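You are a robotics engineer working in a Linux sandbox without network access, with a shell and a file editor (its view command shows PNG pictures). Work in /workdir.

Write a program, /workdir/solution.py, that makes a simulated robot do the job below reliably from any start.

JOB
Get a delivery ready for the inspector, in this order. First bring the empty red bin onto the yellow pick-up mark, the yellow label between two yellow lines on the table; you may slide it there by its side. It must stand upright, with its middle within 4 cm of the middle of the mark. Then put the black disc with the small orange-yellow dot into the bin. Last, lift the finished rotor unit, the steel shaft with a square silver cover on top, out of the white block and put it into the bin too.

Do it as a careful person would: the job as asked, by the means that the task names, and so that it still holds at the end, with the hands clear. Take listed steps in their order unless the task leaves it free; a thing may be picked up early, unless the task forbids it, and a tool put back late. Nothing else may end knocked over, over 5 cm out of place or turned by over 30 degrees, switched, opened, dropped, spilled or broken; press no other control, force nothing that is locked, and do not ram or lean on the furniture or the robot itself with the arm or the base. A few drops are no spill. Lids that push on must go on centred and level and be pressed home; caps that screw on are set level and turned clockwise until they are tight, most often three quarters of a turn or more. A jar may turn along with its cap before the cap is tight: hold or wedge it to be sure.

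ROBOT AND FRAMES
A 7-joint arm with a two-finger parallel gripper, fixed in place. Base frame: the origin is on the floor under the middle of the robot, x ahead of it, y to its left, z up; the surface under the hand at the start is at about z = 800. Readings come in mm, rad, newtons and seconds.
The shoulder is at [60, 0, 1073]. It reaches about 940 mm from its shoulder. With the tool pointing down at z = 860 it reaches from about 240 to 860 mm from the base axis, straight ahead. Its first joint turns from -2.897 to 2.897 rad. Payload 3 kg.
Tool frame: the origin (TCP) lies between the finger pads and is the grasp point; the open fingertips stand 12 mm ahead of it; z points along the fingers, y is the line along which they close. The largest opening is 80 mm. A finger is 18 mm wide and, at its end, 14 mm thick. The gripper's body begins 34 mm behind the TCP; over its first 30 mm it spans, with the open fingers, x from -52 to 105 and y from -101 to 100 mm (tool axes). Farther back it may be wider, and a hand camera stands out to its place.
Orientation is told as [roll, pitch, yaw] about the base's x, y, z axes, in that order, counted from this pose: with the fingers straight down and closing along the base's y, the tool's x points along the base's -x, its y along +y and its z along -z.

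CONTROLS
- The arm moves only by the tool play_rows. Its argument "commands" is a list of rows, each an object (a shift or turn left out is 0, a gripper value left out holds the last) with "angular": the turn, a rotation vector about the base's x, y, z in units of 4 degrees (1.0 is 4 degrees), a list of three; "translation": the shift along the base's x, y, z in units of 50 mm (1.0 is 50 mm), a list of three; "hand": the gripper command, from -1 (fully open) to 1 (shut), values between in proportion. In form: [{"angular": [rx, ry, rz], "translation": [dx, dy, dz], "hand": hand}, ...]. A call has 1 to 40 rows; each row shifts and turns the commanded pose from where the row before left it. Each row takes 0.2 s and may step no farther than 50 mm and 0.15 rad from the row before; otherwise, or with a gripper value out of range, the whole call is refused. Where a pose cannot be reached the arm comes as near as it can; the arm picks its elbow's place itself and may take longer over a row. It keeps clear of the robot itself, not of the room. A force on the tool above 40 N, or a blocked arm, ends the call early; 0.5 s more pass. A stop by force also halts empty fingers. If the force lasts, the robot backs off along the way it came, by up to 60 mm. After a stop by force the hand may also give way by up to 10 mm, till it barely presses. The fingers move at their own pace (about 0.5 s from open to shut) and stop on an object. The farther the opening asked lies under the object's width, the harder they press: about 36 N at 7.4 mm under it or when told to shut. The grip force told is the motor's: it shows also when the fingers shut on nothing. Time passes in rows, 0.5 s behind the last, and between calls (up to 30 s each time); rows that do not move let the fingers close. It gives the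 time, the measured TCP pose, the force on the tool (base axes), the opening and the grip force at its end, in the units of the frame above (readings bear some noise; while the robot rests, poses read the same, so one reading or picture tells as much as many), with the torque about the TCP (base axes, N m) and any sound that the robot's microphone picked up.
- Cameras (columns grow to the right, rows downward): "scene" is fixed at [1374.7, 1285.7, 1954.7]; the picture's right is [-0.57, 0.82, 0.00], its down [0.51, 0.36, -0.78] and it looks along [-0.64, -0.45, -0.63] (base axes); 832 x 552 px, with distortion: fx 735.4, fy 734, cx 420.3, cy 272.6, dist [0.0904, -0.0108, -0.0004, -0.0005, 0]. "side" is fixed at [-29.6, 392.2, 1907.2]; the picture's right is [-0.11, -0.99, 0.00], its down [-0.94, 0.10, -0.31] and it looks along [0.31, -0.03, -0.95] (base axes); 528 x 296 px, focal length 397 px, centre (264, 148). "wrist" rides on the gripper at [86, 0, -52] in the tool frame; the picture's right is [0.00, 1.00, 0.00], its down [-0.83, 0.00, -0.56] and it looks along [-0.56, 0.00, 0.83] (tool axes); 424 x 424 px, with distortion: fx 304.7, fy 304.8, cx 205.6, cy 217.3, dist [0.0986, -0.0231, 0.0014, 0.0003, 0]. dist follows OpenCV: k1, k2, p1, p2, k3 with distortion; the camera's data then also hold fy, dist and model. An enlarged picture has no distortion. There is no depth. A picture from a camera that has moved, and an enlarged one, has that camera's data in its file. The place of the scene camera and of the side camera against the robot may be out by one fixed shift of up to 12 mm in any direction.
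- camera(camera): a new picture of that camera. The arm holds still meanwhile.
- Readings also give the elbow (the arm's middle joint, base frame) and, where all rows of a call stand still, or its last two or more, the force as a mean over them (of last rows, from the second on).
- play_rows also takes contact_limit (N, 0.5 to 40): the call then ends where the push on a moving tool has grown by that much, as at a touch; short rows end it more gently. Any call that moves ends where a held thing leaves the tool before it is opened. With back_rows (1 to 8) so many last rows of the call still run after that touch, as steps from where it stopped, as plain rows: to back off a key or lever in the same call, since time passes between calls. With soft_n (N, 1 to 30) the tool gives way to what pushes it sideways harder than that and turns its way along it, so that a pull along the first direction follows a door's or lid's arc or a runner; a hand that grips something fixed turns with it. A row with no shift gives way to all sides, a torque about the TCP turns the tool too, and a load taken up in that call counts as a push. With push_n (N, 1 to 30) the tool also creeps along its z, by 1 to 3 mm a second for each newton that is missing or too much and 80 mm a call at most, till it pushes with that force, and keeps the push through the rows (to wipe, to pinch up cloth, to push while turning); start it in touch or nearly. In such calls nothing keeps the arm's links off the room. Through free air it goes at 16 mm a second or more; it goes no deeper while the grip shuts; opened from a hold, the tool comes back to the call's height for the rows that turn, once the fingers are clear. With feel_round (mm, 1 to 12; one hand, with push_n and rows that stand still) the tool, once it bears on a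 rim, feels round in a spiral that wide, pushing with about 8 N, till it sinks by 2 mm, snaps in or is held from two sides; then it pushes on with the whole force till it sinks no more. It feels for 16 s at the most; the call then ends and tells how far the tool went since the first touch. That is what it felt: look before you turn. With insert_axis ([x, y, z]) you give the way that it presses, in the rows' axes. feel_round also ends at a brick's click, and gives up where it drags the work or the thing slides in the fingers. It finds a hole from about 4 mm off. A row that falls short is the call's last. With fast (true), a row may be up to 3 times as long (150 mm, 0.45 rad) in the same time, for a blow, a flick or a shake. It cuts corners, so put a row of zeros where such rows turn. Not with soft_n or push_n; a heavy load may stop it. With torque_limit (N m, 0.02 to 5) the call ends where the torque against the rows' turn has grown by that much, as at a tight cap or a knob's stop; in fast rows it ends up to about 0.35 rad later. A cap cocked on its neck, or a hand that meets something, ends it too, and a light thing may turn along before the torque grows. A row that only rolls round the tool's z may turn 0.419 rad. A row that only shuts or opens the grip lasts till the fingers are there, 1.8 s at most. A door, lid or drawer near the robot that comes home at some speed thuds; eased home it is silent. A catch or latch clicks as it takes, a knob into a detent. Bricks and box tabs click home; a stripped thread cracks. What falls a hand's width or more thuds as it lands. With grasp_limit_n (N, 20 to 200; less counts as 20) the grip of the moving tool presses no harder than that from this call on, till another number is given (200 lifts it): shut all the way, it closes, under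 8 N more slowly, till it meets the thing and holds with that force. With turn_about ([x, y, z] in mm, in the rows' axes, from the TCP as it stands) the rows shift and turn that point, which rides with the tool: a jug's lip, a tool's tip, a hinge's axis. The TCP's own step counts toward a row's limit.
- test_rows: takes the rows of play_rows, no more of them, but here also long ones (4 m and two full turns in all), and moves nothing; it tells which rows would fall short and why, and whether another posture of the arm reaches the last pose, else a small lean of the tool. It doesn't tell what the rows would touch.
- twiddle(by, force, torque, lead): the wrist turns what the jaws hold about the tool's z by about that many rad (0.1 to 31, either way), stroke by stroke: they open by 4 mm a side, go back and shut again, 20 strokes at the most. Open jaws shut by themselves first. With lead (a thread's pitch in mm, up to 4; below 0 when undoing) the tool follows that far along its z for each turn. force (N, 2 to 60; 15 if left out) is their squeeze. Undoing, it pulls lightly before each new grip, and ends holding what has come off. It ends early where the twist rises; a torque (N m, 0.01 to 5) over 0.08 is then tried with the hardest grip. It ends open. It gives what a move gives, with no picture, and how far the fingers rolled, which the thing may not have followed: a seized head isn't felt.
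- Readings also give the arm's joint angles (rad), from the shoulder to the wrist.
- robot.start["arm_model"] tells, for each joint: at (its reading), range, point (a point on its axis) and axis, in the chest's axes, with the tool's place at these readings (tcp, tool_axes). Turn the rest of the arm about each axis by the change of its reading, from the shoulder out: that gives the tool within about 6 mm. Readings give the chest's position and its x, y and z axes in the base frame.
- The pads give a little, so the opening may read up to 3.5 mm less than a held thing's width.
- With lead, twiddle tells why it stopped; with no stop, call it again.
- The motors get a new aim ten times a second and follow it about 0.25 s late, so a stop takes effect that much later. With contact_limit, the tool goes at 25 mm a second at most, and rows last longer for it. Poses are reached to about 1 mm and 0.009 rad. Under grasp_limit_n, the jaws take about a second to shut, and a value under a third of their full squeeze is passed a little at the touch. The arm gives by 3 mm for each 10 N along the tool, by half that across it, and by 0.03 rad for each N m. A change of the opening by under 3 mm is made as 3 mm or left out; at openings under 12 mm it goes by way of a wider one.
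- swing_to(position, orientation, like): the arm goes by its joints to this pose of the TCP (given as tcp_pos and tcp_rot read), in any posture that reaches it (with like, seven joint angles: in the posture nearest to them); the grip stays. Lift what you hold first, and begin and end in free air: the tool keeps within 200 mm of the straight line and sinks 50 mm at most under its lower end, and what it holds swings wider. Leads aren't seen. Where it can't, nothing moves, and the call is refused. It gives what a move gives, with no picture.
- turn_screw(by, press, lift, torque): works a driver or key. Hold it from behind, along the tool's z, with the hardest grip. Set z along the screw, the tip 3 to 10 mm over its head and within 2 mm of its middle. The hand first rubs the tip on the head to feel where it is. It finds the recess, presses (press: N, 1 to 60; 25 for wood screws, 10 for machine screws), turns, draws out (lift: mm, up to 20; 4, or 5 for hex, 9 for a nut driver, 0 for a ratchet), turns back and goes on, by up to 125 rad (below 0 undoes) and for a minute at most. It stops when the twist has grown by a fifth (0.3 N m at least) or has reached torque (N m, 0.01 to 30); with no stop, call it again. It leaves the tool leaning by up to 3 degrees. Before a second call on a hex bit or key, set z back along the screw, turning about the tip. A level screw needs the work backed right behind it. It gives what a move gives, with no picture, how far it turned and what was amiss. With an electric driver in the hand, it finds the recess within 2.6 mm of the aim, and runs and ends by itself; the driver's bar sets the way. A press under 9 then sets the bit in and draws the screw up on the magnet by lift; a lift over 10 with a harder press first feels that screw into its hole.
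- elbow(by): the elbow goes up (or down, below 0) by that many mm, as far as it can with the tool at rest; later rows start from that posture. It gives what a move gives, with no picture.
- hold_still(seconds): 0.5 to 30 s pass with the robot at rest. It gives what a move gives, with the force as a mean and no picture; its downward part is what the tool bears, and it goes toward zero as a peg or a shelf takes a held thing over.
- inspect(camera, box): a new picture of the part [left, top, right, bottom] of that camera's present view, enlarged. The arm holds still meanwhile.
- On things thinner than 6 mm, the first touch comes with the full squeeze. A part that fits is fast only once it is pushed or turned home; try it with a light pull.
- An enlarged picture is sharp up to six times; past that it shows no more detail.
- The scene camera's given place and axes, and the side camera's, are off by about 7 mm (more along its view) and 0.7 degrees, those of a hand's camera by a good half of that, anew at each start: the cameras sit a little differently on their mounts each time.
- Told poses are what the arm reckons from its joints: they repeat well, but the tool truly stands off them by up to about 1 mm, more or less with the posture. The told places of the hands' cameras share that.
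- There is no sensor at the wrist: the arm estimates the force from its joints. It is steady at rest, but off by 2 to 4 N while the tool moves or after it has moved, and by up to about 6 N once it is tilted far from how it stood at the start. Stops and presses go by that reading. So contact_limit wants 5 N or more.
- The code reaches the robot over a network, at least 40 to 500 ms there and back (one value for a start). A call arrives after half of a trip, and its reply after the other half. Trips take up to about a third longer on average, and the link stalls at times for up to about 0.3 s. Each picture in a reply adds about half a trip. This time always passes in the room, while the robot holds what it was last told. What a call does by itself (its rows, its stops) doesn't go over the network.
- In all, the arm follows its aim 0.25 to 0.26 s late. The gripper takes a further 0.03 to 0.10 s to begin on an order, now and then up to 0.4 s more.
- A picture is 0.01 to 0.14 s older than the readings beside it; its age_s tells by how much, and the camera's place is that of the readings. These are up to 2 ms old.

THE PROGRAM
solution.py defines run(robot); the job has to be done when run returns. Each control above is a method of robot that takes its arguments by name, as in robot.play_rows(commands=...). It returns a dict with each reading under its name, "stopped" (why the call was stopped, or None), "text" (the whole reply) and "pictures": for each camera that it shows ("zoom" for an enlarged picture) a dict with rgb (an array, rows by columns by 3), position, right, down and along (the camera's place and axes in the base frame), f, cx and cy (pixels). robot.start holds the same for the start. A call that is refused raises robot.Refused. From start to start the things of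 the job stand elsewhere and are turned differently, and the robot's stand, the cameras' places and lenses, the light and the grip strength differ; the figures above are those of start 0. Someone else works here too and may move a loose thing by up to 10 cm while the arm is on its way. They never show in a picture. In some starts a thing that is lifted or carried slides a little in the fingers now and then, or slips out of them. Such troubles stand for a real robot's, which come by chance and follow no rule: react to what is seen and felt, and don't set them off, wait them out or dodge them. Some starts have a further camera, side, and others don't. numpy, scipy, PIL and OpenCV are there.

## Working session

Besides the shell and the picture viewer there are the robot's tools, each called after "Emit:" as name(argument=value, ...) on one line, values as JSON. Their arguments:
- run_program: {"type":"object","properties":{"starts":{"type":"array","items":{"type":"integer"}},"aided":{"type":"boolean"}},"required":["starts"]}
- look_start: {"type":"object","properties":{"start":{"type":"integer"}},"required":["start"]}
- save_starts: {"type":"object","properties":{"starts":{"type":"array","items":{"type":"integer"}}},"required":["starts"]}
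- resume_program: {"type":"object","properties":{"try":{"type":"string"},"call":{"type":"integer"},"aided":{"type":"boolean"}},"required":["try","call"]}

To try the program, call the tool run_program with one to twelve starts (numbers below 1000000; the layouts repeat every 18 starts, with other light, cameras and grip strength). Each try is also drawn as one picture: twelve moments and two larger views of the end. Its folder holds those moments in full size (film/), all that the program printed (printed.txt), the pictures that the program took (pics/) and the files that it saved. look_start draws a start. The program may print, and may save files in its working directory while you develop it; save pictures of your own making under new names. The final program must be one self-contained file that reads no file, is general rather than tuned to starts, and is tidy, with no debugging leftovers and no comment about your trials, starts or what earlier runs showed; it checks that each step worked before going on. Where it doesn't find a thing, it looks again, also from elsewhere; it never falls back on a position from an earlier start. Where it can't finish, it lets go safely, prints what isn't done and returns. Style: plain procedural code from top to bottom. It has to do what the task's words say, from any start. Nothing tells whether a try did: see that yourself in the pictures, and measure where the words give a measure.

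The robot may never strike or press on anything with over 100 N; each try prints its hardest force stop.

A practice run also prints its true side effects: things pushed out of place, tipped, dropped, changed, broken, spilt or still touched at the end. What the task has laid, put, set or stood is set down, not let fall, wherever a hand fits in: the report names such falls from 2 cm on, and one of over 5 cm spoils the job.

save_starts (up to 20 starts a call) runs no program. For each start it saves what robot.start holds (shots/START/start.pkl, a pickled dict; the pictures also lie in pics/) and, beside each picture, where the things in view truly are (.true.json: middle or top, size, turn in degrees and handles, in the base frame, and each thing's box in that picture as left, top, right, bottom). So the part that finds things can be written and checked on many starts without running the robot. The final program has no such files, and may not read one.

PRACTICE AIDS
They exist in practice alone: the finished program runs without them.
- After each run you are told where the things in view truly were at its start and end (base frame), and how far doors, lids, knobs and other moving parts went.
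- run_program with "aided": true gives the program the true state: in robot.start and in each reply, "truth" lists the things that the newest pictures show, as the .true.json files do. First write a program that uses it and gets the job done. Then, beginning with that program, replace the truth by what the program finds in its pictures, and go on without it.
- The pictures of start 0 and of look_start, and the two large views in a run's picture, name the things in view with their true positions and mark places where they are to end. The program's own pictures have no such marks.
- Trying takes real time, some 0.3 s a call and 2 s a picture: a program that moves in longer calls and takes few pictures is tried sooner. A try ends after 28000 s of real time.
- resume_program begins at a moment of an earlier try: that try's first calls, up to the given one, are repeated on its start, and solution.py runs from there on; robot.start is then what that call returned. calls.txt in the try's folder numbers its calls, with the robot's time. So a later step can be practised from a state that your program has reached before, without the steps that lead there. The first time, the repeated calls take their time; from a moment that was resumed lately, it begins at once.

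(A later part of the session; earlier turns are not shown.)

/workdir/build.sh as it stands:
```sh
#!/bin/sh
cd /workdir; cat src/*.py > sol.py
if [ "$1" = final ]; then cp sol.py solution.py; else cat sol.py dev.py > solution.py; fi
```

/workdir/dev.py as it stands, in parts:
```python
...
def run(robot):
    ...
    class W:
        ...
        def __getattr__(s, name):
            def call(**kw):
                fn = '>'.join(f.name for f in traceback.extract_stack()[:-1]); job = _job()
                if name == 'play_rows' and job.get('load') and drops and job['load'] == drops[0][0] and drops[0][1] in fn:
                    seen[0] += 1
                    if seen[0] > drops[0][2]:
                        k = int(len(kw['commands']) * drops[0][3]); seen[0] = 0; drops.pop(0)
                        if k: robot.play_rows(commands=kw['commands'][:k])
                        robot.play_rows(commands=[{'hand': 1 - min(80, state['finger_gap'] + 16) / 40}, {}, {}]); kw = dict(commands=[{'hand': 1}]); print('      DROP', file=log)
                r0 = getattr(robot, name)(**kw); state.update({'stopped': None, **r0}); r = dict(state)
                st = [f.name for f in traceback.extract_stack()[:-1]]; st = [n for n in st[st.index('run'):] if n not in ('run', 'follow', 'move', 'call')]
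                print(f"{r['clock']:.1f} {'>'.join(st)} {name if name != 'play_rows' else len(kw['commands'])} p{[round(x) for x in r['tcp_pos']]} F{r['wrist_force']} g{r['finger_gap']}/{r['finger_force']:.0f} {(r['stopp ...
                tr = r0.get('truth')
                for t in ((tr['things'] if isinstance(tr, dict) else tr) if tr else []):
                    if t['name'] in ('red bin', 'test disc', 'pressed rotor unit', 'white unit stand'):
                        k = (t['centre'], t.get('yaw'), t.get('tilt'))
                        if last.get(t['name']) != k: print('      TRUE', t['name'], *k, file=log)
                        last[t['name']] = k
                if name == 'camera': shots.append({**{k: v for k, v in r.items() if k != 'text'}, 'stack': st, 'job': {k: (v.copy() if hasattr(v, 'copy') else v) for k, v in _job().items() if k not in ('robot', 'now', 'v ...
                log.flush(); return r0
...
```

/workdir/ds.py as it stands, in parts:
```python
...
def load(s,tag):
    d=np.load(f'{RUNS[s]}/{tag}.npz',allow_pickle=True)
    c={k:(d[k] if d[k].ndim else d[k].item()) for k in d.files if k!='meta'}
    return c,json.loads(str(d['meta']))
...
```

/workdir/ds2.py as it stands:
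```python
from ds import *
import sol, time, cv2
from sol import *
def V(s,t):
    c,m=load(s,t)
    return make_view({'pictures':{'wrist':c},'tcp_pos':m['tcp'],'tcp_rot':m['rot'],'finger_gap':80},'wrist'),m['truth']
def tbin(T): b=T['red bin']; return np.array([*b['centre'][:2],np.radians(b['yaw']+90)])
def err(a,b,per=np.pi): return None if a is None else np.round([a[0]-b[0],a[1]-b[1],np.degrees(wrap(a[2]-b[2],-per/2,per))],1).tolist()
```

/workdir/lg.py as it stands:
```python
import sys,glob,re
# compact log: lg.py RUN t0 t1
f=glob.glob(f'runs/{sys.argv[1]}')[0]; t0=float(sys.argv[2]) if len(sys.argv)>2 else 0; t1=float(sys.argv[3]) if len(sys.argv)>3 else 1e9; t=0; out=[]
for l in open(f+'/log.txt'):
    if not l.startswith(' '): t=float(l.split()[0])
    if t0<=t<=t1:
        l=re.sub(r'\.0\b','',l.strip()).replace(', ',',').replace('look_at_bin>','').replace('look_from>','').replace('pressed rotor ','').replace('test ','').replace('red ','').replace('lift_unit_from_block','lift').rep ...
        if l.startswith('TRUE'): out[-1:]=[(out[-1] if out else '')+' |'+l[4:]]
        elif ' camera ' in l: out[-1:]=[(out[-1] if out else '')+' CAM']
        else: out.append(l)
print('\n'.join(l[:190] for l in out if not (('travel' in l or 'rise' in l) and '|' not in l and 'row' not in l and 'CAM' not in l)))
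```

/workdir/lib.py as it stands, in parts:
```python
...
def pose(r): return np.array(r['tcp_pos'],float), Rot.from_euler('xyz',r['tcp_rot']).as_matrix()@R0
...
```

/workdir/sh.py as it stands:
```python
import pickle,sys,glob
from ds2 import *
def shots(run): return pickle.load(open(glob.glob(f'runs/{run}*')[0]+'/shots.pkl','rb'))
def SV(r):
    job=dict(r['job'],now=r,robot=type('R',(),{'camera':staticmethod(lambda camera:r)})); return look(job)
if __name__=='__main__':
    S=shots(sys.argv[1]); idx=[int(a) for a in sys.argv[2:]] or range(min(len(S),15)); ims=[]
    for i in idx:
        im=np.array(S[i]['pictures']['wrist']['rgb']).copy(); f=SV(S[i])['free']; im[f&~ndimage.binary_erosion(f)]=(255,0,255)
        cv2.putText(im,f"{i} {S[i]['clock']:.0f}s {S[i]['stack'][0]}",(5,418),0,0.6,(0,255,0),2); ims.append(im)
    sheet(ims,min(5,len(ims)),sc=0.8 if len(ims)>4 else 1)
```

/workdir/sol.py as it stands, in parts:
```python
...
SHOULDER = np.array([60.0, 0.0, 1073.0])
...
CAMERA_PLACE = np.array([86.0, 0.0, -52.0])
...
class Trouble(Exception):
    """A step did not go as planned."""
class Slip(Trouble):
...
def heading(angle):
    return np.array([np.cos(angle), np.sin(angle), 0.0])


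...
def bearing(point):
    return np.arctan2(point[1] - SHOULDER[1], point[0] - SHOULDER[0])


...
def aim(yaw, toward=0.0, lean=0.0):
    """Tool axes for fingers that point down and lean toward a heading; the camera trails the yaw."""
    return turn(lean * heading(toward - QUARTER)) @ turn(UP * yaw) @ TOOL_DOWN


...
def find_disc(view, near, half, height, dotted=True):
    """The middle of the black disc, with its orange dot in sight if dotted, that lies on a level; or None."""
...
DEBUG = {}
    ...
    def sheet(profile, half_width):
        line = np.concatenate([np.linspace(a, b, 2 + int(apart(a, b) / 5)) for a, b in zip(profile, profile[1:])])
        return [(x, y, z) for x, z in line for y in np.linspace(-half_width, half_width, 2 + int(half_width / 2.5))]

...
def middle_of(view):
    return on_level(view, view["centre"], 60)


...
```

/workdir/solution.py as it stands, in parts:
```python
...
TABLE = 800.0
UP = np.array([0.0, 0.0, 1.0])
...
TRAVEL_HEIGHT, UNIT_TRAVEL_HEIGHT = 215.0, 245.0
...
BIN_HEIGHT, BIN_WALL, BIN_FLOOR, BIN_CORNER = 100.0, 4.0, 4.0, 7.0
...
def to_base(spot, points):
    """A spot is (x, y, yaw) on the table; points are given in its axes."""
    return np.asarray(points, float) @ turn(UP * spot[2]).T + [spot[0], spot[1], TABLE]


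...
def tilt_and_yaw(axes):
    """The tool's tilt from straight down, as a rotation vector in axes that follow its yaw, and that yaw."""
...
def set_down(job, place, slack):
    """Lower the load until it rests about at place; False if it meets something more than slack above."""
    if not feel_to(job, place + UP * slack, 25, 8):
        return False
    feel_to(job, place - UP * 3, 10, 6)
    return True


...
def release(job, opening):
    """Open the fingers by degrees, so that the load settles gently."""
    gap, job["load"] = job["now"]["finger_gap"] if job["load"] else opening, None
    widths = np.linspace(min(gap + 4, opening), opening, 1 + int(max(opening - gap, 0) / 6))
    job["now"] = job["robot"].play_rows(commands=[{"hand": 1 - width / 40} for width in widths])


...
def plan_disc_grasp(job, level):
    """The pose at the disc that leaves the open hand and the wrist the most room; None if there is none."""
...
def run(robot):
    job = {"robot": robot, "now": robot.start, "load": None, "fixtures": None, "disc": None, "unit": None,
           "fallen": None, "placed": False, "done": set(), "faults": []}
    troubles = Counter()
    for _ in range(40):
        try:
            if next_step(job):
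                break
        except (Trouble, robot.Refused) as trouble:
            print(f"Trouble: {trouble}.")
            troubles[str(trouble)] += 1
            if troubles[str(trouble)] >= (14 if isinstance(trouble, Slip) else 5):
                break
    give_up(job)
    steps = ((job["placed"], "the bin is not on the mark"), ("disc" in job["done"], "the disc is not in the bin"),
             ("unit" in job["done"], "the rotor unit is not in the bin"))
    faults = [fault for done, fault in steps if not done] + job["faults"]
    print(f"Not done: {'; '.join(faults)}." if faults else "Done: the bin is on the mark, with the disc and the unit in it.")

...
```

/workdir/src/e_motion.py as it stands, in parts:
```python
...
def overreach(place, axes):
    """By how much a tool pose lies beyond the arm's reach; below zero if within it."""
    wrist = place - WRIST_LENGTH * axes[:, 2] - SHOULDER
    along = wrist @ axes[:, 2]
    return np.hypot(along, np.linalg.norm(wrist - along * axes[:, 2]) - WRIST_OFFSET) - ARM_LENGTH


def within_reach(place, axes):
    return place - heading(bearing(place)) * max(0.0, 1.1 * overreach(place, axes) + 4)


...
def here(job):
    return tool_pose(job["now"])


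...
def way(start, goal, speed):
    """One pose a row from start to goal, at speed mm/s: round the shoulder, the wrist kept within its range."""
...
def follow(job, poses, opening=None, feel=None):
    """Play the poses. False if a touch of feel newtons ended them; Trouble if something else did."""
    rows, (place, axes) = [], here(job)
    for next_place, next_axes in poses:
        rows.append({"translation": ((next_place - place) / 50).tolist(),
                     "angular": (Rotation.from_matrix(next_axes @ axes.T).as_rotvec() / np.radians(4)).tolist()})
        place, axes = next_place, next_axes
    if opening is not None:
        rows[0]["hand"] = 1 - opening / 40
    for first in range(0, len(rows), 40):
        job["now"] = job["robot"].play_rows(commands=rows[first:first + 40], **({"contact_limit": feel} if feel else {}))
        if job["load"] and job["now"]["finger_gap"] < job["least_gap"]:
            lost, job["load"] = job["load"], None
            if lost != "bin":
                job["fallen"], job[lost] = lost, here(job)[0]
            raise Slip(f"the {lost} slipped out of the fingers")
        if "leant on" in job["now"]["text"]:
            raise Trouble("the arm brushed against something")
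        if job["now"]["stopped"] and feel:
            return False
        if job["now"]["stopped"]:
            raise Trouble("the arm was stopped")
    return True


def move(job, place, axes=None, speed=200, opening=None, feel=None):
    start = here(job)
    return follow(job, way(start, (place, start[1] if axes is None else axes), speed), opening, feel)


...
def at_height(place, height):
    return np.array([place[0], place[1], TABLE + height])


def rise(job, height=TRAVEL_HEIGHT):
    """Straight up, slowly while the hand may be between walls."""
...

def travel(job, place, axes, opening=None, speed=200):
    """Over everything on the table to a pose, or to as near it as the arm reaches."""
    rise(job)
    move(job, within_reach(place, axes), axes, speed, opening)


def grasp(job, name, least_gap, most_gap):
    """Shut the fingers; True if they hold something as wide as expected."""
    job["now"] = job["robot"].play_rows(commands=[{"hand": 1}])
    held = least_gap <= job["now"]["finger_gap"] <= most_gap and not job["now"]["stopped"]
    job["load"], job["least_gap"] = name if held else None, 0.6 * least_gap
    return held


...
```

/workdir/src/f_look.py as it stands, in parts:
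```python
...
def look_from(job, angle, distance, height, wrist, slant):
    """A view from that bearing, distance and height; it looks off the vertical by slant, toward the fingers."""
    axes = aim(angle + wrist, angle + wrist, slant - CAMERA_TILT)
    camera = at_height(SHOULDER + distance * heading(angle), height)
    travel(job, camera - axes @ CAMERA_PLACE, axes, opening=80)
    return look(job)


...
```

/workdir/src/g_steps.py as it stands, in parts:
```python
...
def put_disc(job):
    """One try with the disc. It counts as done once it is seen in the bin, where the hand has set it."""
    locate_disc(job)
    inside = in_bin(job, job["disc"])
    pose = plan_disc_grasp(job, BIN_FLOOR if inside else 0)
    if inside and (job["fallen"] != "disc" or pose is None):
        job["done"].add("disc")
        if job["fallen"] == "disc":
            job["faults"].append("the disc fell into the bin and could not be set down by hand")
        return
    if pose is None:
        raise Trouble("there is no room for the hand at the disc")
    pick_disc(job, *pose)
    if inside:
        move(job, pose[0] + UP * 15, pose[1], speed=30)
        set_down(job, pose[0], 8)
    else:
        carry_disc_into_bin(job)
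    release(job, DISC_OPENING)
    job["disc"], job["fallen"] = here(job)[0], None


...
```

```bash
cd /workdir && python - <<'P'
import re
def sub(f,a,b):
    s=open(f).read(); assert s.count(a)==1,(f,a,s.count(a)); open(f,'w').write(s.replace(a,b))
sub('src/e_motion.py','''            raise Trouble("the arm was stopped")
    return True
''','''            raise Trouble("the arm was stopped")
        if np.linalg.norm(here(job)[0] - poses[:first + 40][-1][0]) > 25:
            raise Trouble("the arm fell short of its aim")
    return True
''')
sub('src/e_motion.py','''def grasp(job,''','''def straighten(job):
    """Bring the elbow back on top of the arm; over long moves it creeps sideways, toward the joints' limits."""
    place, axes = here(job)
    swivel, angle = abs(job["now"]["joint angles"][2]), bearing(place)
    if swivel > 1.1:
        move(job, at_height(SHOULDER + 520 * heading(angle), 420), aim(angle))
    if swivel > 0.35:
        now = job["now"]
        like = [angle, 0.2, 0, now["joint angles"][3], 0, *now["joint angles"][5:]]
        job["now"] = job["robot"].swing_to(position=now["tcp_pos"], orientation=now["tcp_rot"], like=like)
        move(job, place, axes)


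def grasp(job,''')
sub('src/f_look.py','''    travel(job, camera - axes @ CAMERA_PLACE, axes, opening=80)
''','''    travel(job, camera - axes @ CAMERA_PLACE, axes, opening=80)
    straighten(job)
''')
sub('dev.py','''g{r['finger_gap']}/{r['finger_force']:.0f} ''','''g{r['finger_gap']}/{r['finger_force']:.0f} q{r['joint angles'][2]:.1f} ''')
P
python lg.py 021_start11 100 330 | cut -c1-150 | grep -v "feel_to\|release" | head -70; python lg.py 021_start1 85 150 | cut -c1-170; cat runs/021_start1/printed.txt
```

```text
100.3 carry>rise 10 p[166,526,925] F[-0.2,0.4,-2.3] g58.7/23 | disc [165,524,916] -135 0
101.7 carry>rise 3 p[165,526,1016] F[-0.9,1.4,0] g0/13 row 3: the held thing left the tool; the commanded  heard: thud | disc [145,505,809] -133 1
104.2 Lbin>travel 9 p[453,550,1177] F[0.1,1.1,0.2] g79.5/0 | disc [145,505,806] -133 0 CAM
109.2 Ldisc>travel 20 p[124,533,1059] F[0.4,0.3,2] g79.5/0 CAM
116 pick_disc 4 p[145,506,870] F[-0.8,1.1,0.4] g79.5/0
120.5 pick_disc>grasp 1 p[146,507,814] F[0.3,0.4,0.1] g58.7/23
123.3 carry>rise 10 p[146,507,925] F[-0.5,-0.2,-3.4] g58.7/23 | disc [145,505,917] -133 0
124.5 carry>rise 3 p[146,507,1015] F[0.6,-0.5,-2.5] g58.7/23 | disc [145,505,1006] -133 0
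128.2 carry 16 p[388,706,1015] F[-0.5,-0.3,1.2] g0/18 row 15: the held thing left the tool; the commande  heard: thud | disc [315,703,804] 31 178
131.8 Lbin>travel 15 p[454,549,1177] F[-0.9,0.4,-0.6] g79.7/0 | disc [285,684,804] 31 178 CAM | disc [284,683,804] 31 178
136.6 Ldisc>travel 18 p[324,671,1059] F[-0.8,0.4,1.9] g79.7/0 | disc [246,658,804] 31 178 CAM | disc [245,657,804] 31 178
138.5 Ldisc>travel 4 p[203,670,1057] F[-0.1,0.9,2.1] g79.7/0 | disc [230,648,804] 30 178 CAM | disc [229,647,804] 30 178
143.8 pick_disc>travel 21 p[231,649,1016] F[0.2,0.1,0.9] g79.7/0 | disc [187,619,804] 30 178
145.3 pick_disc 4 p[229,648,870] F[0.5,-0.5,0.7] g79.7/0 | disc [175,612,804] 30 178
149.5 pick_disc>grasp 1 p[229,649,814] F[1,0.5,0.5] g0/18 | disc [139,590,804] 29 178
153.4 let_go>rise 10 p[229,648,924] F[0.1,0.3,0.9] g79.9/0 | disc [107,570,804] 29 178
154.6 let_go>rise 3 p[230,648,1015] F[1.2,1,0.1] g79.9/0 | disc [97,563,804] 29 178
156.8 Lbin>travel 8 p[452,550,1178] F[0,1.2,0] g79.9/0 | disc [78,552,804] 29 178 CAM | disc [77,551,804] 29 178
162.1 Ldisc>travel 20 p[189,659,1057] F[0.1,0.4,-0.4] g79.9/0 | disc [39,528,805] 28 177 CAM
164.5 Ldisc>search>travel 7 p[146,494,1230] F[-1,1.5,0.8] g79.9/0 CAM
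166.8 Ldisc>travel 6 p[-6,528,1059] F[0.2,0,2] g79.9/0 CAM
173.9 pick_disc 4 p[38,530,870] F[0.5,-0.3,0.6] g79.9/0
178.4 pick_disc>grasp 1 p[40,530,815] F[1,1.3,0] g59.6/23
181.2 carry>rise 10 p[40,530,925] F[-0.5,0.2,-2.2] g59.6/23 | disc [39,528,915] 28 177
182.5 carry>rise 3 p[39,530,1015] F[-0.1,1.3,-2.7] g59.6/22 | disc [39,528,1005] 28 177
186.8 carry 18 p[419,726,1015] F[-0.4,-0.4,-2.2] g59.5/23 | disc [419,727,1004] -76 169 CAM | disc [420,727,1004] -76 169
188.2 carry 2 p[420,726,936] F[-1,0.1,-0.8] g59.5/23 | disc [420,727,925] -76 169
189.9 carry 5 p[514,683,936] F[-0.5,-0.1,-1.1] g59.5/23 | disc [514,685,925] -76 169
205.8 Lbin>travel 15 p[453,549,1177] F[0.6,0.6,-1.7] g79.9/0 CAM
210.3 Ldisc>travel 17 p[424,623,1058] F[0.3,0.4,2.5] g79.9/0 CAM
212.6 Ldisc>search>travel 7 p[302,440,1229] F[1.2,1,-0.2] g79.9/0 CAM
217.1 Ldisc>search>travel 17 p[300,360,1245] F[-0.2,1.4,1.2] g79.9/0 CAM
222.3 Ldisc>search>travel 21 p[62,502,1228] F[-0.2,0.2,2.2] g79.9/0 CAM
226.7 Ldisc>search>travel 17 p[97,432,1245] F[0.1,1.2,-0.5] g79.9/0 CAM
230.1 Ldisc>search>travel 12 p[483,270,1228] F[-0.8,1.6,0.9] g79.9/0 CAM
232.6 Ldisc>travel 8 p[284,334,1060] F[-0.5,0.5,1.6] g79.9/0 CAM
234.6 Ldisc>search>travel 5 p[348,411,1229] F[-0.2,0.7,0.7] g79.9/0 CAM
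239 Ldisc>search>travel 17 p[338,333,1244] F[-0.6,1.8,0.2] g79.9/0 CAM
244.2 Ldisc>search>travel 21 p[114,498,1229] F[-0.3,0.5,2.6] g79.9/0 CAM
248.6 Ldisc>search>travel 17 p[145,426,1244] F[-1.1,1.3,0.4] g79.9/0 CAM
252.7 Ldisc>search>travel 12 p[509,224,1229] F[-0.7,0.5,1] g79.9/0 CAM
258.1 pick_disc 4 p[213,164,1008] F[0.5,0.2,1.6] g79.9/0  REACH
260.9 pick_disc>grasp 1 p[214,163,1008] F[0.4,0.6,0.4] g0/18
266.3 Lbin>travel 13 p[452,549,1175] F[-0.1,0.6,-0.2] g79.9/0 CAM
270.6 Ldisc>travel 16 p[302,321,1060] F[1.3,1.1,1] g79.9/0 CAM
272.7 Ldisc>search>travel 5 p[370,394,1229] F[0.2,0.9,1.4] g79.9/0 CAM
277.1 Ldisc>search>travel 17 p[356,317,1244] F[-0.7,1.2,-0.1] g79.9/0 CAM
282.2 Ldisc>search>travel 21 p[142,495,1229] F[0.3,-0.3,0.6] g79.9/0 CAM
286.6 Ldisc>search>travel 17 p[168,421,1244] F[-0.1,-0.3,-0.2] g79.9/0 CAM
290.1 Ldisc>search>travel 12 p[522,196,1229] F[1.2,0.7,0.3] g79.9/0 CAM
295.5 pick_disc 4 p[214,156,988] F[0.2,1.7,-0.5] g79.9/0  REACH
297.6 pick_disc>grasp 1 p[214,156,987] F[-0.2,0.9,0.8] g0/18
302.8 Lbin>travel 13 p[452,550,1178] F[-0.1,-0.1,-0.7] g79.9/0 CAM
307.1 Ldisc>travel 16 p[311,313,1059] F[1.6,0.9,1.3] g79.9/0 CAM
309.1 Ldisc>search>travel 5 p[382,386,1229] F[0.4,1.3,0.6] g79.9/0 CAM
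313.5 Ldisc>search>travel 17 p[365,308,1244] F[-1,0.3,-0.5] g79.9/0 CAM
318.7 Ldisc>search>travel 21 p[159,492,1229] F[0.9,-0.2,1.3] g79.9/0 CAM
323.1 Ldisc>search>travel 17 p[180,417,1244] F[-1.4,0.2,-1.2] g79.9/0 CAM
326.5 Ldisc>search>travel 12 p[527,184,1229] F[0.1,1.7,0.4] g79.9/0 CAM
85.7 Ldisc>travel 25 p[386,577,1059] F[1.8,-0.8,-0.3] g79.7/0 CAM
94 pick_disc 4 p[422,553,870] F[0.5,0.7,0.8] g79.7/0
97.2 pick_disc>feel_to 12 p[423,553,813] F[-1.1,1,1.7] g79.7/0
99 pick_disc>grasp 1 p[423,554,813] F[-1,1.8,1.5] g59.4/34 | disc [422,554,806] 146 0
102.1 carry>rise 10 p[422,554,924] F[-0.4,0.6,-4.3] g59.4/33 | disc [421,554,917] 146 0
103.6 carry>rise 3 p[422,554,1015] F[-0.3,0.4,-3.7] g59.4/34 | disc [422,554,1008] 146 0
111.2 carry 27 p[790,121,1016] F[0.5,0.2,-2.4] g59.4/34 | disc [790,122,1008] 55 2 CAM | disc [790,121,1008] 55 2
113.2 carry 2 p[790,120,936] F[-1,1.2,-1.5] g59.4/34 | disc [790,121,929] 55 2
DROP
119.2 carry 1 p[805,61,936] F[0,1.8,-1] g0/26 | disc [805,63,906] 55 0
124.1 Lbin>travel 13 p[688,-8,1176] F[-0.1,1,-0.6] g80/0 CAM
129.4 Ldisc>travel 18 p[774,101,1060] F[1.5,0.2,-1.2] g80/0 CAM
134.9 pick_disc 3 p[804,85,925] F[0.8,0.7,-0.7] g80/0
140.4 pick_disc>feel_to 23 p[804,85,824] F[-0.8,1.7,0.4] g80/0 row 23: TOUCH; the commanded pose now lies on the | bin [813,-11,850] -89 0 | disc [794,76,830] 12 79
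141.7 pick_disc>feel_to 2 p[804,85,823] F[1.3,0.5,0.6] g80/0 row 2: TOUCH; the commanded pose now lies on the r | disc [795,76,830] 11 78
Trouble: the fingers missed the bin's wall.
Trouble: the disc slipped out of the fingers.
Trouble: the hand met something above the disc.
Trouble: the unit slipped out of the fingers.
Not done: the disc fell into the bin and could not be set down by hand.
```

```bash
cd /workdir && python lg.py 021_start1 140 175 | cut -c1-170; python - <<'P'
from sh import *
for run in('021_start1/','021_start11/'):
    S=pickle.load(open('runs/'+run+'shots.pkl','rb')); print([(i,round(s['clock'])) for i,s in enumerate(S)][:40])
P
```

```text
140.4 pick_disc>feel_to 23 p[804,85,824] F[-0.8,1.7,0.4] g80/0 row 23: TOUCH; the commanded pose now lies on the | bin [813,-11,850] -89 0 | disc [794,76,830] 12 79
141.7 pick_disc>feel_to 2 p[804,85,823] F[1.3,0.5,0.6] g80/0 row 2: TOUCH; the commanded pose now lies on the r | disc [795,76,830] 11 78
150.1 Lbin>travel 13 p[687,-7,1176] F[0.2,1.1,-1.9] g80/0 CAM
155.3 Ldisc>travel 18 p[771,121,1060] F[1.4,0.2,-0.8] g80/0 CAM
161.5 Lbin>travel 18 p[687,-9,1174] F[0.1,-0.1,0.1] g80/0 CAM
165.5 lift>travel 12 p[525,374,1090] F[0.1,0.2,0.7] g49.9/0 CAM
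167.8 lift 2 p[525,322,1068] F[0.8,0.2,-0.2] g49.9/0
171.4 lift 13 p[525,330,1009] F[-0.8,0.7,-1.4] g49.9/0
172.9 lift 3 p[526,346,948] F[-1.9,0.3,0] g49.9/0
[(0, 2), (1, 4), (2, 11), (3, 19), (4, 25), (5, 32), (6, 49), (7, 55), (8, 79), (9, 86), (10, 111), (11, 124), (12, 129), (13, 150), (14, 155), (15, 162), (16, 166), (17, 195), (18, 199), (19, 220), (20, 226), (21, 228), (22, 231), (23, 236), (24, 238), (25, 240), (26, 289), (27, 293), (28, 295), (29, 298), (30, 306)]
[(0, 3), (1, 5), (2, 12), (3, 21), (4, 26), (5, 53), (6, 58), (7, 81), (8, 86), (9, 104), (10, 109), (11, 132), (12, 137), (13, 138), (14, 157), (15, 162), (16, 164), (17, 167), (18, 187), (19, 206), (20, 210), (21, 213), (22, 217), (23, 222), (24, 227), (25, 230), (26, 233), (27, 235), (28, 239), (29, 244), (30, 249), (31, 253), (32, 266), (33, 271), (34, 273), (35, 277), (36, 282), (37, 287), (38, 290), (39, 303)]
```

```bash
cd /workdir && python - <<'P'
from sh import *
A=pickle.load(open('runs/021_start1/shots.pkl','rb')); B=pickle.load(open('runs/021_start11/shots.pkl','rb'))
ims=[np.array(s['pictures']['wrist']['rgb']).copy() for s in (A[12],A[14],B[25],B[31])]
sheet(ims,4,sc=1)
for s in (A[12],A[14]):
    v=SV(s); j=s['job']
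    print(j['disc'],find_disc(v,middle_of(v),400,0),DEBUG,find_disc(v,j['disc'],200,0,dotted=False),DEBUG)
for s in (B[25],B[31]):
    v=SV(s); print(find_disc(v,middle_of(v),400,0),DEBUG)
P
```

```text
[805.4  60.6 935.9] [804.03192155  82.95997489 806.5       ] {'disc': (np.float32(0.39551115), np.float32(79.207756), np.float64(12.746162828548934))} [803.4  82.6 806.5] {'disc': (np.float32(0.39551115), np.float32(79.207756), np.float64(12.746162828548934))}
[804.03192155  82.95997489 806.5       ] None {'disc': (np.float32(0.3607564), np.float32(26.781517), np.float64(26.22760340964147))} [800.53192155  59.95997489 806.5       ] {'disc': (np.float32(0.3607564), np.float32(26.781517), np.float64(26.22760340964147))}
[216.20414111 187.43899285 806.5       ] {'disc': (np.float32(0.43263745), np.float32(62.629097), np.float64(3.766173843265504))}
[213.32240253 164.28992492 806.5       ] {'disc': (np.float32(0.39525557), np.float32(55.16684), np.float64(5.902484745942345))}
```

View /workdir/v/a.png

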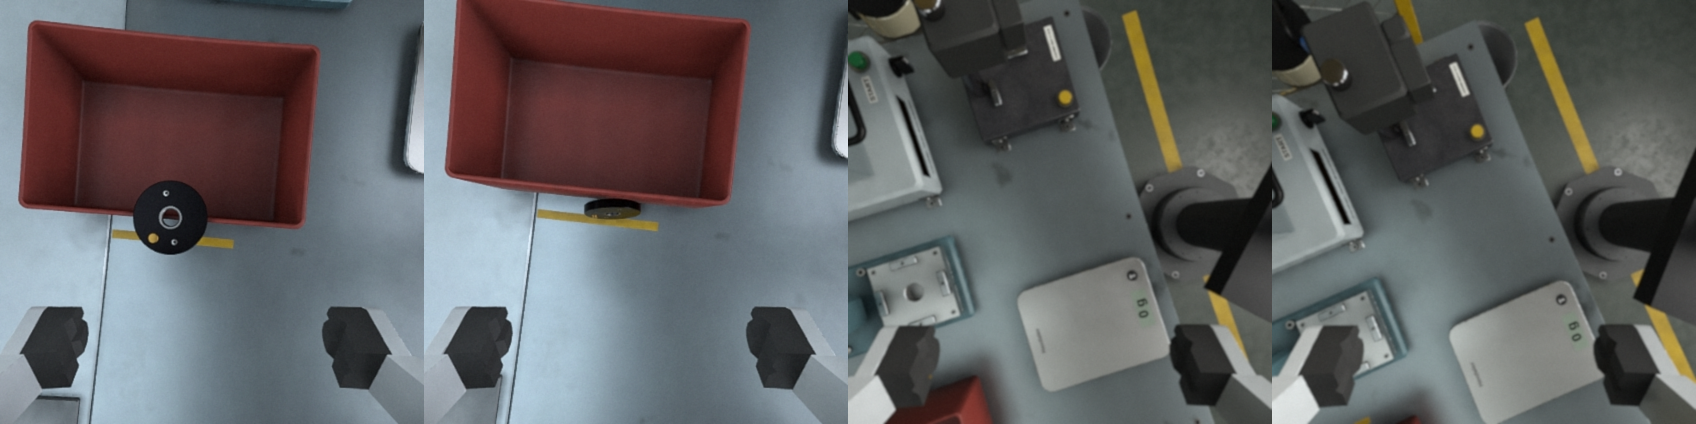

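```bash
cd /workdir && ./build.sh && sed -i 's/"fixtures": None, "disc": None/"fixtures": None, "disc": np.array([820., 70, 806])/; s/"fallen": None, "placed"/"fallen": "disc", "placed"/' solution.py
```

```text
(no output)
```

Emit:
resume_program(try="021_start13", call=52, aided=true)

```text
start 13: the program ran to its end; ended at 231 s after 38 calls; force stops 0; side effects: test disc was dropped, not set down; test disc was let fall 10 cm into its place; picture: runs/023_start13/film.png
truly, at the start (base frame, mm): red bin middle [794.0, 172.0, 850.0], turned 2.0 degrees; yellow pick-up mark top [812.0, 40.0, 800.0], turned -90.0 degrees; test disc middle [379.0, 540.0, 806.0], turned -109.0 degrees; pressed rotor unit middle [527.0, 442.0, 886.0], turned -90.0 degrees; arbor press ram middle [710.0, -200.0, 1123.0], slid to 0.0 (shut 0.0, open 39.0); bench scale tare button middle [374.0, -128.0, 819.0], slid to -0.0 (shut 0.0, open 2.0); bench scale middle [460.0, -73.0, 809.0], turned -90.0 degrees; arbor press lever middle [716.0, -245.0, 1228.0], turned to -0.0 degrees (shut 0.0, open 90.0)
truly, at the end (base frame, mm): red bin middle [814.0, 40.0, 850.0], turned -90.0 degrees; yellow pick-up mark top [812.0, 40.0, 800.0], turned -90.0 degrees; test disc middle [821.0, 71.0, 810.0], turned 130.0 degrees; pressed rotor unit middle [527.0, 442.0, 886.0], turned -90.0 degrees; arbor press ram middle [710.0, -200.0, 1123.0], slid to 0.0 (shut 0.0, open 39.0); arbor press lever middle [716.0, -245.0, 1228.0], turned to -0.0 degrees (shut 0.0, open 90.0); red emergency stop middle [665.0, 445.0, 858.0], slid to 0.0 (shut 0.0, open 8.0); back cover of the pressed unit middle [527.0, 442.0, 949.0], turned to 0.0 degrees (shut 0.0, open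 360.0); bench scale middle [460.0, -73.0, 809.0], turned -90.0 degrees
truly, parts that move: arbor press ram slides from 0 (shut) to 39 (open) mm: 0 at the start, 0 to 0 on the way, 0 at the end; bench scale tare button slides from 0 (shut) to 2 (open) mm: -0 at the start, -0 to -0 on the way, -0 at the end; arbor press lever turns from 0 (shut) to 90 (open) degrees: -0 at the start, -0 to -0 on the way, -0 at the end; red emergency stop slides from 0 (shut) to 8 (open) mm: 0 at the start, 0 to 0 on the way, 0 at the end; back cover of the pressed unit turns from 0 (shut) to 360 (open) degrees: 0 at the start, 0 to 0 on the way, 0 at the end
Trouble: the arm fell short of its aim.
Trouble: the arm fell short of its aim.
Trouble: the arm fell short of its aim.
Trouble: the arm fell short of its aim.
Trouble: the arm fell short of its aim.
Not done: the disc is not in the bin; the rotor unit is not in the bin.
```

```bash
cd /workdir && head -30 runs/023_start13/log.txt | cut -c1-170; python - <<'P'
from sh import *
for s in pickle.load(open('runs/023_start13/shots.pkl','rb'))[:8]: print(s['clock'],s['joint angles'],s['tcp_rot'])
P
```

```text
135.7 next_step>survey>look_from>travel 16 p[516, 69, 1242] F[-0.6, -2.8, -0.8] g80.1/0 q2.3   
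      TRUE red bin [814.0, 40.0, 850.0] -90.0 0
      TRUE test disc [821.0, 71.0, 810.0] 130.0 0
      TRUE pressed rotor unit [527.0, 442.0, 886.0] -90.0 0
137.3 next_step>survey>look_from>straighten 2 p[574, 78, 1220] F[1.5, -0.1, -1.0] g80.1/0 q2.1   
142.0 next_step>survey>look_from>straighten swing_to p[575, 78, 1219] F[-0.1, -0.1, -2.9] g80.1/0 q0.0   
143.4 next_step>survey>look_from>straighten 2 p[516, 69, 1243] F[-0.1, -1.4, -1.3] g80.1/0 q0.0   
143.4 next_step>survey>look_from>look camera p[516, 69, 1243] F[-0.1, -1.4, -1.3] g80.1/0 q0.0   
146.1 next_step>survey>look_at_bin>look_from>travel 5 p[696, 29, 1176] F[-0.1, -1.3, -3.3] g80.1/0 q-0.0   
146.1 next_step>survey>look_at_bin>look_from>look camera p[696, 29, 1176] F[-0.1, -1.3, -3.3] g80.1/0 q-0.0   
153.4 next_step>survey>look_from>travel 29 p[608, 26, 1228] F[0.0, 0.0, -2.9] g80.1/0 q-0.2   
153.4 next_step>survey>look_from>look camera p[608, 26, 1228] F[0.0, 0.0, -2.9] g80.1/0 q-0.2   
161.8 next_step>survey>locate_standing_unit>search>look_from>travel 10 p[431, 337, 1229] F[1.3, 0.1, -1.5] g80.1/0 q0.7   
      TRUE white unit stand [527.0, 442.0, 834.0] -90.0 0
163.7 next_step>survey>locate_standing_unit>search>look_from>straighten swing_to p[431, 337, 1229] F[0.9, -1.5, -1.1] g80.1/0 q0.3   
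164.8 next_step>survey>locate_standing_unit>search>look_from>straighten 1 p[431, 337, 1229] F[0.2, -1.2, -1.9] g80.1/0 q0.4   
164.8 next_step>survey>locate_standing_unit>search>look_from>look camera p[431, 337, 1229] F[0.2, -1.2, -1.9] g80.1/0 q0.4   
171.1 next_step>survey>locate_standing_unit>search>look_from>travel 17 p[405, 264, 1244] F[0.9, -0.7, -2.1] g80.1/0 q0.2   
171.1 next_step>survey>locate_standing_unit>search>look_from>look camera p[405, 264, 1244] F[0.9, -0.7, -2.1] g80.1/0 q0.2   
176.2 next_step>put_disc>locate_disc>look_down_on>look_from>travel 13 p[773, 107, 1059] F[1.3, -1.8, -0.7] g80.1/0 q0.1   
176.2 next_step>put_disc>locate_disc>look_down_on>look_from>look camera p[773, 107, 1059] F[1.3, -1.8, -0.7] g80.1/0 q0.1   
179.8 next_step>put_disc>pick_disc>travel 29 p[779, 103, 1053] F[1.6, -1.3, -3.6] g80.1/0 q-0.1  REACH 
183.3 next_step>locate_bin>look_at_bin>look_from>travel 13 p[690, 33, 1174] F[0.7, -1.1, -0.3] g80.1/0 q-0.1   
183.3 next_step>locate_bin>look_at_bin>look_from>look camera p[690, 33, 1174] F[0.7, -1.1, -0.3] g80.1/0 q-0.1   
188.5 next_step>put_disc>locate_disc>look_down_on>look_from>travel 17 p[773, 110, 1059] F[0.9, -0.7, -2.4] g80.1/0 q0.0   
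188.5 next_step>put_disc>locate_disc>look_down_on>look_from>look camera p[773, 110, 1059] F[0.9, -0.7, -2.4] g80.1/0 q0.0   
192.2 next_step>put_disc>pick_disc>travel 29 p[778, 104, 1052] F[0.9, -2.0, -2.3] g80.1/0 q-0.1  REACH 
195.9 next_step>locate_bin>look_at_bin>look_from>travel 13 p[690, 34, 1176] F[-0.5, -0.2, -0.6] g80.1/0 q-0.1   
195.9 next_step>locate_bin>look_at_bin>look_from>look camera p[690, 34, 1176] F[-0.5, -0.2, -0.6] g80.1/0 q-0.1   
201.2 next_step>put_disc>locate_disc>look_down_on>look_from>travel 17 p[772, 110, 1059] F[1.6, -1.9, 0.8] g80.1/0 q-0.0   
143.4 [0.143, -0.265, 0.007, 1.906, 0.002, 1.562, -0.002] [0.0, 0.061, 0.152]
146.1 [0.082, 0.271, -0.044, 1.435, 0.009, 1.471, -0.01] [-0.003, 0.034, 0.051]
153.4 [0.241, -0.353, -0.176, 2.25, -0.115, 0.648, -3.056] [0.0, 0.592, -3.1]
164.8 [0.59, -0.122, 0.351, 1.85, -0.536, 1.592, -1.248] [-0.002, 0.606, 2.223]
171.1 [0.382, -0.368, 0.216, 1.997, 0.082, 1.55, -0.072] [0.007, 0.044, 0.651]
176.2 [0.253, 0.658, 0.068, 1.189, -0.616, 1.464, -1.241] [0.005, 0.586, 1.674]
183.3 [0.15, 0.25, -0.113, 1.471, 0.026, 1.454, -0.019] [-0.002, 0.032, 0.056]
188.5 [0.304, 0.658, 0.0, 1.19, -0.583, 1.454, -1.248] [0.0, 0.593, 1.668]
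```

```bash
cd /workdir && python - <<'P'
from sh import *
s=pickle.load(open('runs/023_start13/shots.pkl','rb'))[5]
job=dict(s['job'],now=s,fixtures=cKDTree([[0,0]])); job['disc']=np.array([821,71,810.])
p,A=plan_disc_grasp(job,4)
print([round(overreach(*x)) for x in way(here(job),(within_reach(at_height(p,215),A),A),200)])
def sub(f,a,b):
    s=open(f).read(); assert s.count(a)==1,(f,a,s.count(a)); open(f,'w').write(s.replace(a,b))
sub('src/e_motion.py','''def travel(job, place, axes, opening=None, speed=200):
    """Over everything on the table to a pose, or to as near it as the arm reaches."""
    rise(job)
    move(job, within_reach(place, axes), axes, speed, opening)
''','''def travel(job, place, axes, opening=None, speed=190):
    """Over everything on the table to a pose, drawn in wherever the arm would not reach."""
    rise(job)
    poses = way(here(job), (within_reach(place, axes), axes), speed)
    follow(job, [(within_reach(*pose), pose[1]) for pose in poses], opening)
''')
sub('src/e_motion.py','''    place, axes = here(job)
    swivel, angle = abs(job["now"]["joint angles"][2]), bearing(place)
    if swivel > 1.1:
        move(job, at_height(SHOULDER + 520 * heading(angle), 420), aim(angle))
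    if swivel > 0.35:
        now = job["now"]
        like = [angle, 0.2, 0, now["joint angles"][3], 0, *now["joint angles"][5:]]
        job["now"] = job["robot"].swing_to(position=now["tcp_pos"], orientation=now["tcp_rot"], like=like)
        move(job, place, axes)
''','''    place, axes = here(job)
    swivel, angle = abs(job["now"]["joint angles"][2]), bearing(place)
    if swivel > 1.1:
        travel(job, at_height(SHOULDER + 520 * heading(angle), 420), aim(angle))
    if swivel > 0.45:
        now = job["now"]
        like = [angle, 0.2, 0, *now["joint angles"][3:]]
        job["now"] = job["robot"].swing_to(position=now["tcp_pos"], orientation=now["tcp_rot"], like=like)
    if swivel > 1.1:
        travel(job, place, axes)
''')
P
./build.sh && sed -i 's/"fixtures": None, "disc": None/"fixtures": None, "disc": np.array([820., 70, 806])/; s/"fallen": None, "placed"/"fallen": "disc", "placed"/' solution.py
```

```text
[-28, -14, -1, 11, 22, 32, 40, 47, 52, 56, 58, 59, 59, 57, 54, 50, 45, 40, 34, 27, 20, 13, 6, -1, -8, -14, -20, -25]
```

Emit:
resume_program(try="021_start13", call=52, aided=true)

```text
start 13: the program ran to its end; ended at 281 s after 57 calls; force stops 0; side effects: test disc was dropped, not set down; test disc was let fall 8 cm into its place; picture: runs/024_start13/film.png
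truly, at the start (base frame, mm): red bin middle [794.0, 172.0, 850.0], turned 2.0 degrees; yellow pick-up mark top [812.0, 40.0, 800.0], turned -90.0 degrees; test disc middle [379.0, 540.0, 806.0], turned -109.0 degrees; pressed rotor unit middle [527.0, 442.0, 886.0], turned -90.0 degrees; arbor press ram middle [710.0, -200.0, 1123.0], slid to 0.0 (shut 0.0, open 39.0); bench scale tare button middle [374.0, -128.0, 819.0], slid to -0.0 (shut 0.0, open 2.0); bench scale middle [460.0, -73.0, 809.0], turned -90.0 degrees; arbor press lever middle [716.0, -245.0, 1228.0], turned to -0.0 degrees (shut 0.0, open 90.0)
truly, at the end (base frame, mm): red bin middle [814.0, 40.0, 850.0], turned -90.0 degrees; yellow pick-up mark top [812.0, 40.0, 800.0], turned -90.0 degrees; test disc middle [821.0, 70.0, 810.0], turned 130.0 degrees; pressed rotor unit middle [805.0, 25.0, 831.0], turned 174.0 degrees; arbor press ram middle [710.0, -200.0, 1123.0], slid to 0.0 (shut 0.0, open 39.0); arbor press lever middle [716.0, -245.0, 1228.0], turned to -0.0 degrees (shut 0.0, open 90.0); back cover of the pressed unit middle [867.0, 23.0, 846.0], turned to 3.9 degrees (shut 0.0, open 360.0); bench scale middle [460.0, -73.0, 809.0], turned -90.0 degrees
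truly, parts that move: arbor press ram slides from 0 (shut) to 39 (open) mm: 0 at the start, 0 to 0 on the way, 0 at the end; bench scale tare button slides from 0 (shut) to 2 (open) mm: -0 at the start, -0 to -0 on the way, -0 at the end; arbor press lever turns from 0 (shut) to 90 (open) degrees: -0 at the start, -0 to -0 on the way, -0 at the end; red emergency stop slides from 0 (shut) to 8 (open) mm: 0 at the start, 0 to 0 on the way, 0 at the end; back cover of the pressed unit turns from 0 (shut) to 360 (open) degrees: 0 at the start, -0.1 to 3.9 on the way, 3.9 at the end; press power switch turns from 0 (shut) to 90 (open) degrees: 90 at the start, 90 to 90 on the way, 90 at the end; counter reset button slides from 0 (shut) to 4 (open) mm: -0 at the start, -0 to -0 on the way, -0 at the end; press button slides from 0 (shut) to 4 (open) mm: -0 at the start, -0 to -0 on the way, -0 at the end
Done: the bin is on the mark, with the disc and the unit in it.
```

```bash
cd /workdir && python lg.py 024_start13 175 215 | cut -c1-150; python - <<'P'
def sub(f,a,b):
    s=open(f).read(); assert s.count(a)==1,(f,a,s.count(a)); open(f,'w').write(s.replace(a,b))
sub('src/g_steps.py','''        move(job, pose[0] + UP * 15, pose[1], speed=30)
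        set_down(job, pose[0], 8)
''','''        move(job, at_height(pose[0], BIN_HEIGHT + 36), pose[1], speed=60)
        set_down(job, pose[0], 8)
''')
P
./build.sh && sed -i 's/"fixtures": None, "disc": None/"fixtures": None, "disc": np.array([820., 70, 806])/; s/"fallen": None, "placed"/"fallen": "disc", "placed"/; s/"done": set()/"done": {"unit"}/' solution.py
```

```text
179 pick_disc 3 p[821,70,925] F[1.1,0.7,-2.2] g80.1/0 q-0.5
184.4 pick_disc>feel_to 22 p[821,70,819] F[0.5,1.3,-0.2] g80.1/0 q-0.4
186.3 pick_disc>grasp 1 p[821,70,819] F[-0.5,1.4,-0.2] g58.8/40 q-0.4
187.8 put_disc 3 p[820,70,835] F[1,0.3,-4] g58.8/39 q-0.4 | disc [820,71,826] 130 0
189.2 set_down>feel_to 2 p[821,69,827] F[1.1,-0.7,-4] g58.8/39 q-0.4 | disc [821,70,818] 130 0
191.6 set_down>feel_to 6 p[821,69,819] F[1.6,-0.9,-1.9] g58.8/39 q-0.4 row 6: TOUCH; the commanded pose now lies on the r | disc [821,70,810] 130 0
193.3 release 3 p[821,69,819] F[1.6,-0.3,-2.1] g72.1/0 q-0.4
201.4 Lbin>travel 15 p[690,34,1175] F[-1.4,-1.5,-1.3] g80.1/0 q-0.4 CAM
206.5 Ldisc>travel 17 p[774,107,1060] F[0.4,-1.4,-1.6] g80.1/0 q-0.3 CAM
212.3 Lbin>travel 17 p[689,34,1175] F[1.1,-0.2,-1.2] g80.1/0 q-0.4 CAM
```

Emit:
resume_program(try="021_start13", call=52, aided=true)

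```text
start 13: the program ran to its end; ended at 220 s after 30 calls; force stops 0; side effects: test disc was dropped, not set down; test disc was let fall 8 cm into its place; picture: runs/025_start13/film.png
truly, at the start (base frame, mm): red bin middle [794.0, 172.0, 850.0], turned 2.0 degrees; yellow pick-up mark top [812.0, 40.0, 800.0], turned -90.0 degrees; test disc middle [379.0, 540.0, 806.0], turned -109.0 degrees; pressed rotor unit middle [527.0, 442.0, 886.0], turned -90.0 degrees; arbor press ram middle [710.0, -200.0, 1123.0], slid to 0.0 (shut 0.0, open 39.0); bench scale tare button middle [374.0, -128.0, 819.0], slid to -0.0 (shut 0.0, open 2.0); bench scale middle [460.0, -73.0, 809.0], turned -90.0 degrees; arbor press lever middle [716.0, -245.0, 1228.0], turned to -0.0 degrees (shut 0.0, open 90.0)
truly, at the end (base frame, mm): red bin middle [814.0, 40.0, 850.0], turned -90.0 degrees; yellow pick-up mark top [812.0, 40.0, 800.0], turned -90.0 degrees; test disc middle [821.0, 71.0, 810.0], turned 131.0 degrees; pressed rotor unit middle [527.0, 442.0, 886.0], turned -90.0 degrees; arbor press ram middle [710.0, -200.0, 1123.0], slid to 0.0 (shut 0.0, open 39.0); arbor press lever middle [716.0, -245.0, 1228.0], turned to -0.0 degrees (shut 0.0, open 90.0); bench scale middle [460.0, -73.0, 809.0], turned -90.0 degrees
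truly, parts that move: arbor press ram slides from 0 (shut) to 39 (open) mm: 0 at the start, 0 to 0 on the way, 0 at the end; bench scale tare button slides from 0 (shut) to 2 (open) mm: -0 at the start, -0 to -0 on the way, -0 at the end; arbor press lever turns from 0 (shut) to 90 (open) degrees: -0 at the start, -0 to -0 on the way, -0 at the end; red emergency stop slides from 0 (shut) to 8 (open) mm: 0 at the start, 0 to 0 on the way, 0 at the end; back cover of the pressed unit turns from 0 (shut) to 360 (open) degrees: 0 at the start, 0 to 0 on the way, 0 at the end
Done: the bin is on the mark, with the disc and the unit in it.
```

```bash
cd /workdir && grep -h -A3 "DROP" runs/021_start1/log.txt runs/021_start3/log.txt runs/021_start4/log.txt | grep "DROP\|TRUE\|next" | sed 's/next_step>//' | cut -c1-130; grep -h "TRUE pressed" runs/021_start1/log.txt | sed -n 1,12p; ./build.sh && sed -i 's/"fixtures": None, "disc": None/"fixtures": None, "disc": np.array([820., 70, 806])/; s/"fallen": None, "placed"/"fallen": "disc", "placed"/; s/"done": set()/"done": {"unit"}/' solution.py && python - <<'P'
s=open('solution.py').read()
a='''        set_down(job, pose[0], 8)
'''
assert a in s
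s=s.replace(a,'''        p = to_base(job["mark"], [-150, -250, pose[0][2] - TABLE - 4])
        travel(job, at_height(p, TRAVEL_HEIGHT), aim(tilt_and_yaw(pose[1])[1]))
        move(job, at_height(p, 50)); set_down(job, p, 10); release(job, 80); job["disc"], job["fallen"] = here(job)[0], None
        return
''')
open('solution.py','w').write(s)
P
```

```text
      DROP
119.2 put_disc>carry_disc_into_bin 1 p[805, 61, 936] F[0.0, 1.8, -1.0] g0.0/26   
      TRUE test disc [805.0, 63.0, 906.0] 55.0 0
120.5 let_go>rise 2 p[806, 60, 1015] F[-0.1, 0.5, -0.7] g0.0/26   
      DROP
191.4 put_unit>lay_unit 1 p[775, 99, 1035] F[-0.6, -0.7, 0.9] g0.0/27   
      TRUE red bin [815.0, -74.0, 850.0] -83.0 0
      TRUE test disc [858.0, 21.0, 830.0] -4.0 77
      DROP
144.1 put_unit>lay_unit 1 p[253, 494, 1046] F[0.5, 0.0, -1.4] g0.0/26   
      TRUE pressed rotor unit [281.0, 479.0, 862.0] -36.0 47
146.5 locate_bin>look_at_bin>look_from>travel 8 p[499, 469, 1175] F[1.7, -1.1, 0.2] g79.9/0   
      DROP
214.5 put_unit>lay_unit 1 p[669, 294, 1040] F[-0.7, -1.9, 1.9] g0.0/31   
      TRUE pressed rotor unit [647.0, 282.0, 827.0] -139.0 77
217.3 locate_bin>look_at_bin>look_from>travel 11 p[679, 31, 1176] F[-1.9, -0.8, 0.3] g79.8/0   
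      TRUE pressed rotor unit [527.0, 424.0, 886.0] -90.0 0
      TRUE pressed rotor unit [527.0, 423.0, 887.0] -90.0 2
      TRUE pressed rotor unit [527.0, 425.0, 967.0] -90.0 0
      TRUE pressed rotor unit [527.0, 339.0, 981.0] -90.0 47
      TRUE pressed rotor unit [659.0, 143.0, 827.0] -32.0 77
      TRUE pressed rotor unit [661.0, 146.0, 827.0] -32.0 77
      TRUE pressed rotor unit [655.0, 139.0, 850.0] -22.0 58
      TRUE pressed rotor unit [656.0, 139.0, 1000.0] -21.0 57
      TRUE pressed rotor unit [798.0, -29.0, 969.0] -72.0 57
      TRUE pressed rotor unit [796.0, -29.0, 869.0] -73.0 57
      TRUE pressed rotor unit [796.0, -28.0, 855.0] -72.0 58
      TRUE pressed rotor unit [795.0, -28.0, 854.0] -73.0 58
```

Emit:
resume_program(try="021_start13", call=52, aided=true)

```text
start 13: the program ran to its end; ended at 273 s after 53 calls; force stops 0; side effects: test disc was dropped, not set down; test disc was let fall 8 cm into its place; picture: runs/026_start13/film.png
truly, at the start (base frame, mm): red bin middle [794.0, 172.0, 850.0], turned 2.0 degrees; yellow pick-up mark top [812.0, 40.0, 800.0], turned -90.0 degrees; test disc middle [379.0, 540.0, 806.0], turned -109.0 degrees; pressed rotor unit middle [527.0, 442.0, 886.0], turned -90.0 degrees; arbor press ram middle [710.0, -200.0, 1123.0], slid to 0.0 (shut 0.0, open 39.0); bench scale tare button middle [374.0, -128.0, 819.0], slid to -0.0 (shut 0.0, open 2.0); bench scale middle [460.0, -73.0, 809.0], turned -90.0 degrees; arbor press lever middle [716.0, -245.0, 1228.0], turned to -0.0 degrees (shut 0.0, open 90.0)
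truly, at the end (base frame, mm): red bin middle [810.0, 40.0, 850.0], turned -90.0 degrees; yellow pick-up mark top [812.0, 40.0, 800.0], turned -90.0 degrees; test disc middle [814.0, 70.0, 810.0], turned 57.0 degrees; pressed rotor unit middle [527.0, 442.0, 886.0], turned -90.0 degrees; arbor press ram middle [710.0, -200.0, 1123.0], slid to 0.0 (shut 0.0, open 39.0); arbor press lever middle [716.0, -245.0, 1228.0], turned to -0.0 degrees (shut 0.0, open 90.0); bench scale middle [460.0, -73.0, 809.0], turned -90.0 degrees
truly, parts that move: arbor press ram slides from 0 (shut) to 39 (open) mm: 0 at the start, 0 to 0 on the way, 0 at the end; bench scale tare button slides from 0 (shut) to 2 (open) mm: -0 at the start, -0 to -0 on the way, -0 at the end; arbor press lever turns from 0 (shut) to 90 (open) degrees: -0 at the start, -0 to -0 on the way, -0 at the end; red emergency stop slides from 0 (shut) to 8 (open) mm: 0 at the start, 0 to 0 on the way, 0 at the end; back cover of the pressed unit turns from 0 (shut) to 360 (open) degrees: 0 at the start, 0 to 0 on the way, 0 at the end; press power switch turns from 0 (shut) to 90 (open) degrees: 90 at the start, 90 to 90 on the way, 90 at the end; counter reset button slides from 0 (shut) to 4 (open) mm: -0 at the start, -0 to -0 on the way, -0 at the end; press button slides from 0 (shut) to 4 (open) mm: -0 at the start, -0 to -0 on the way, -0 at the end
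Done: the bin is on the mark, with the disc and the unit in it.
```

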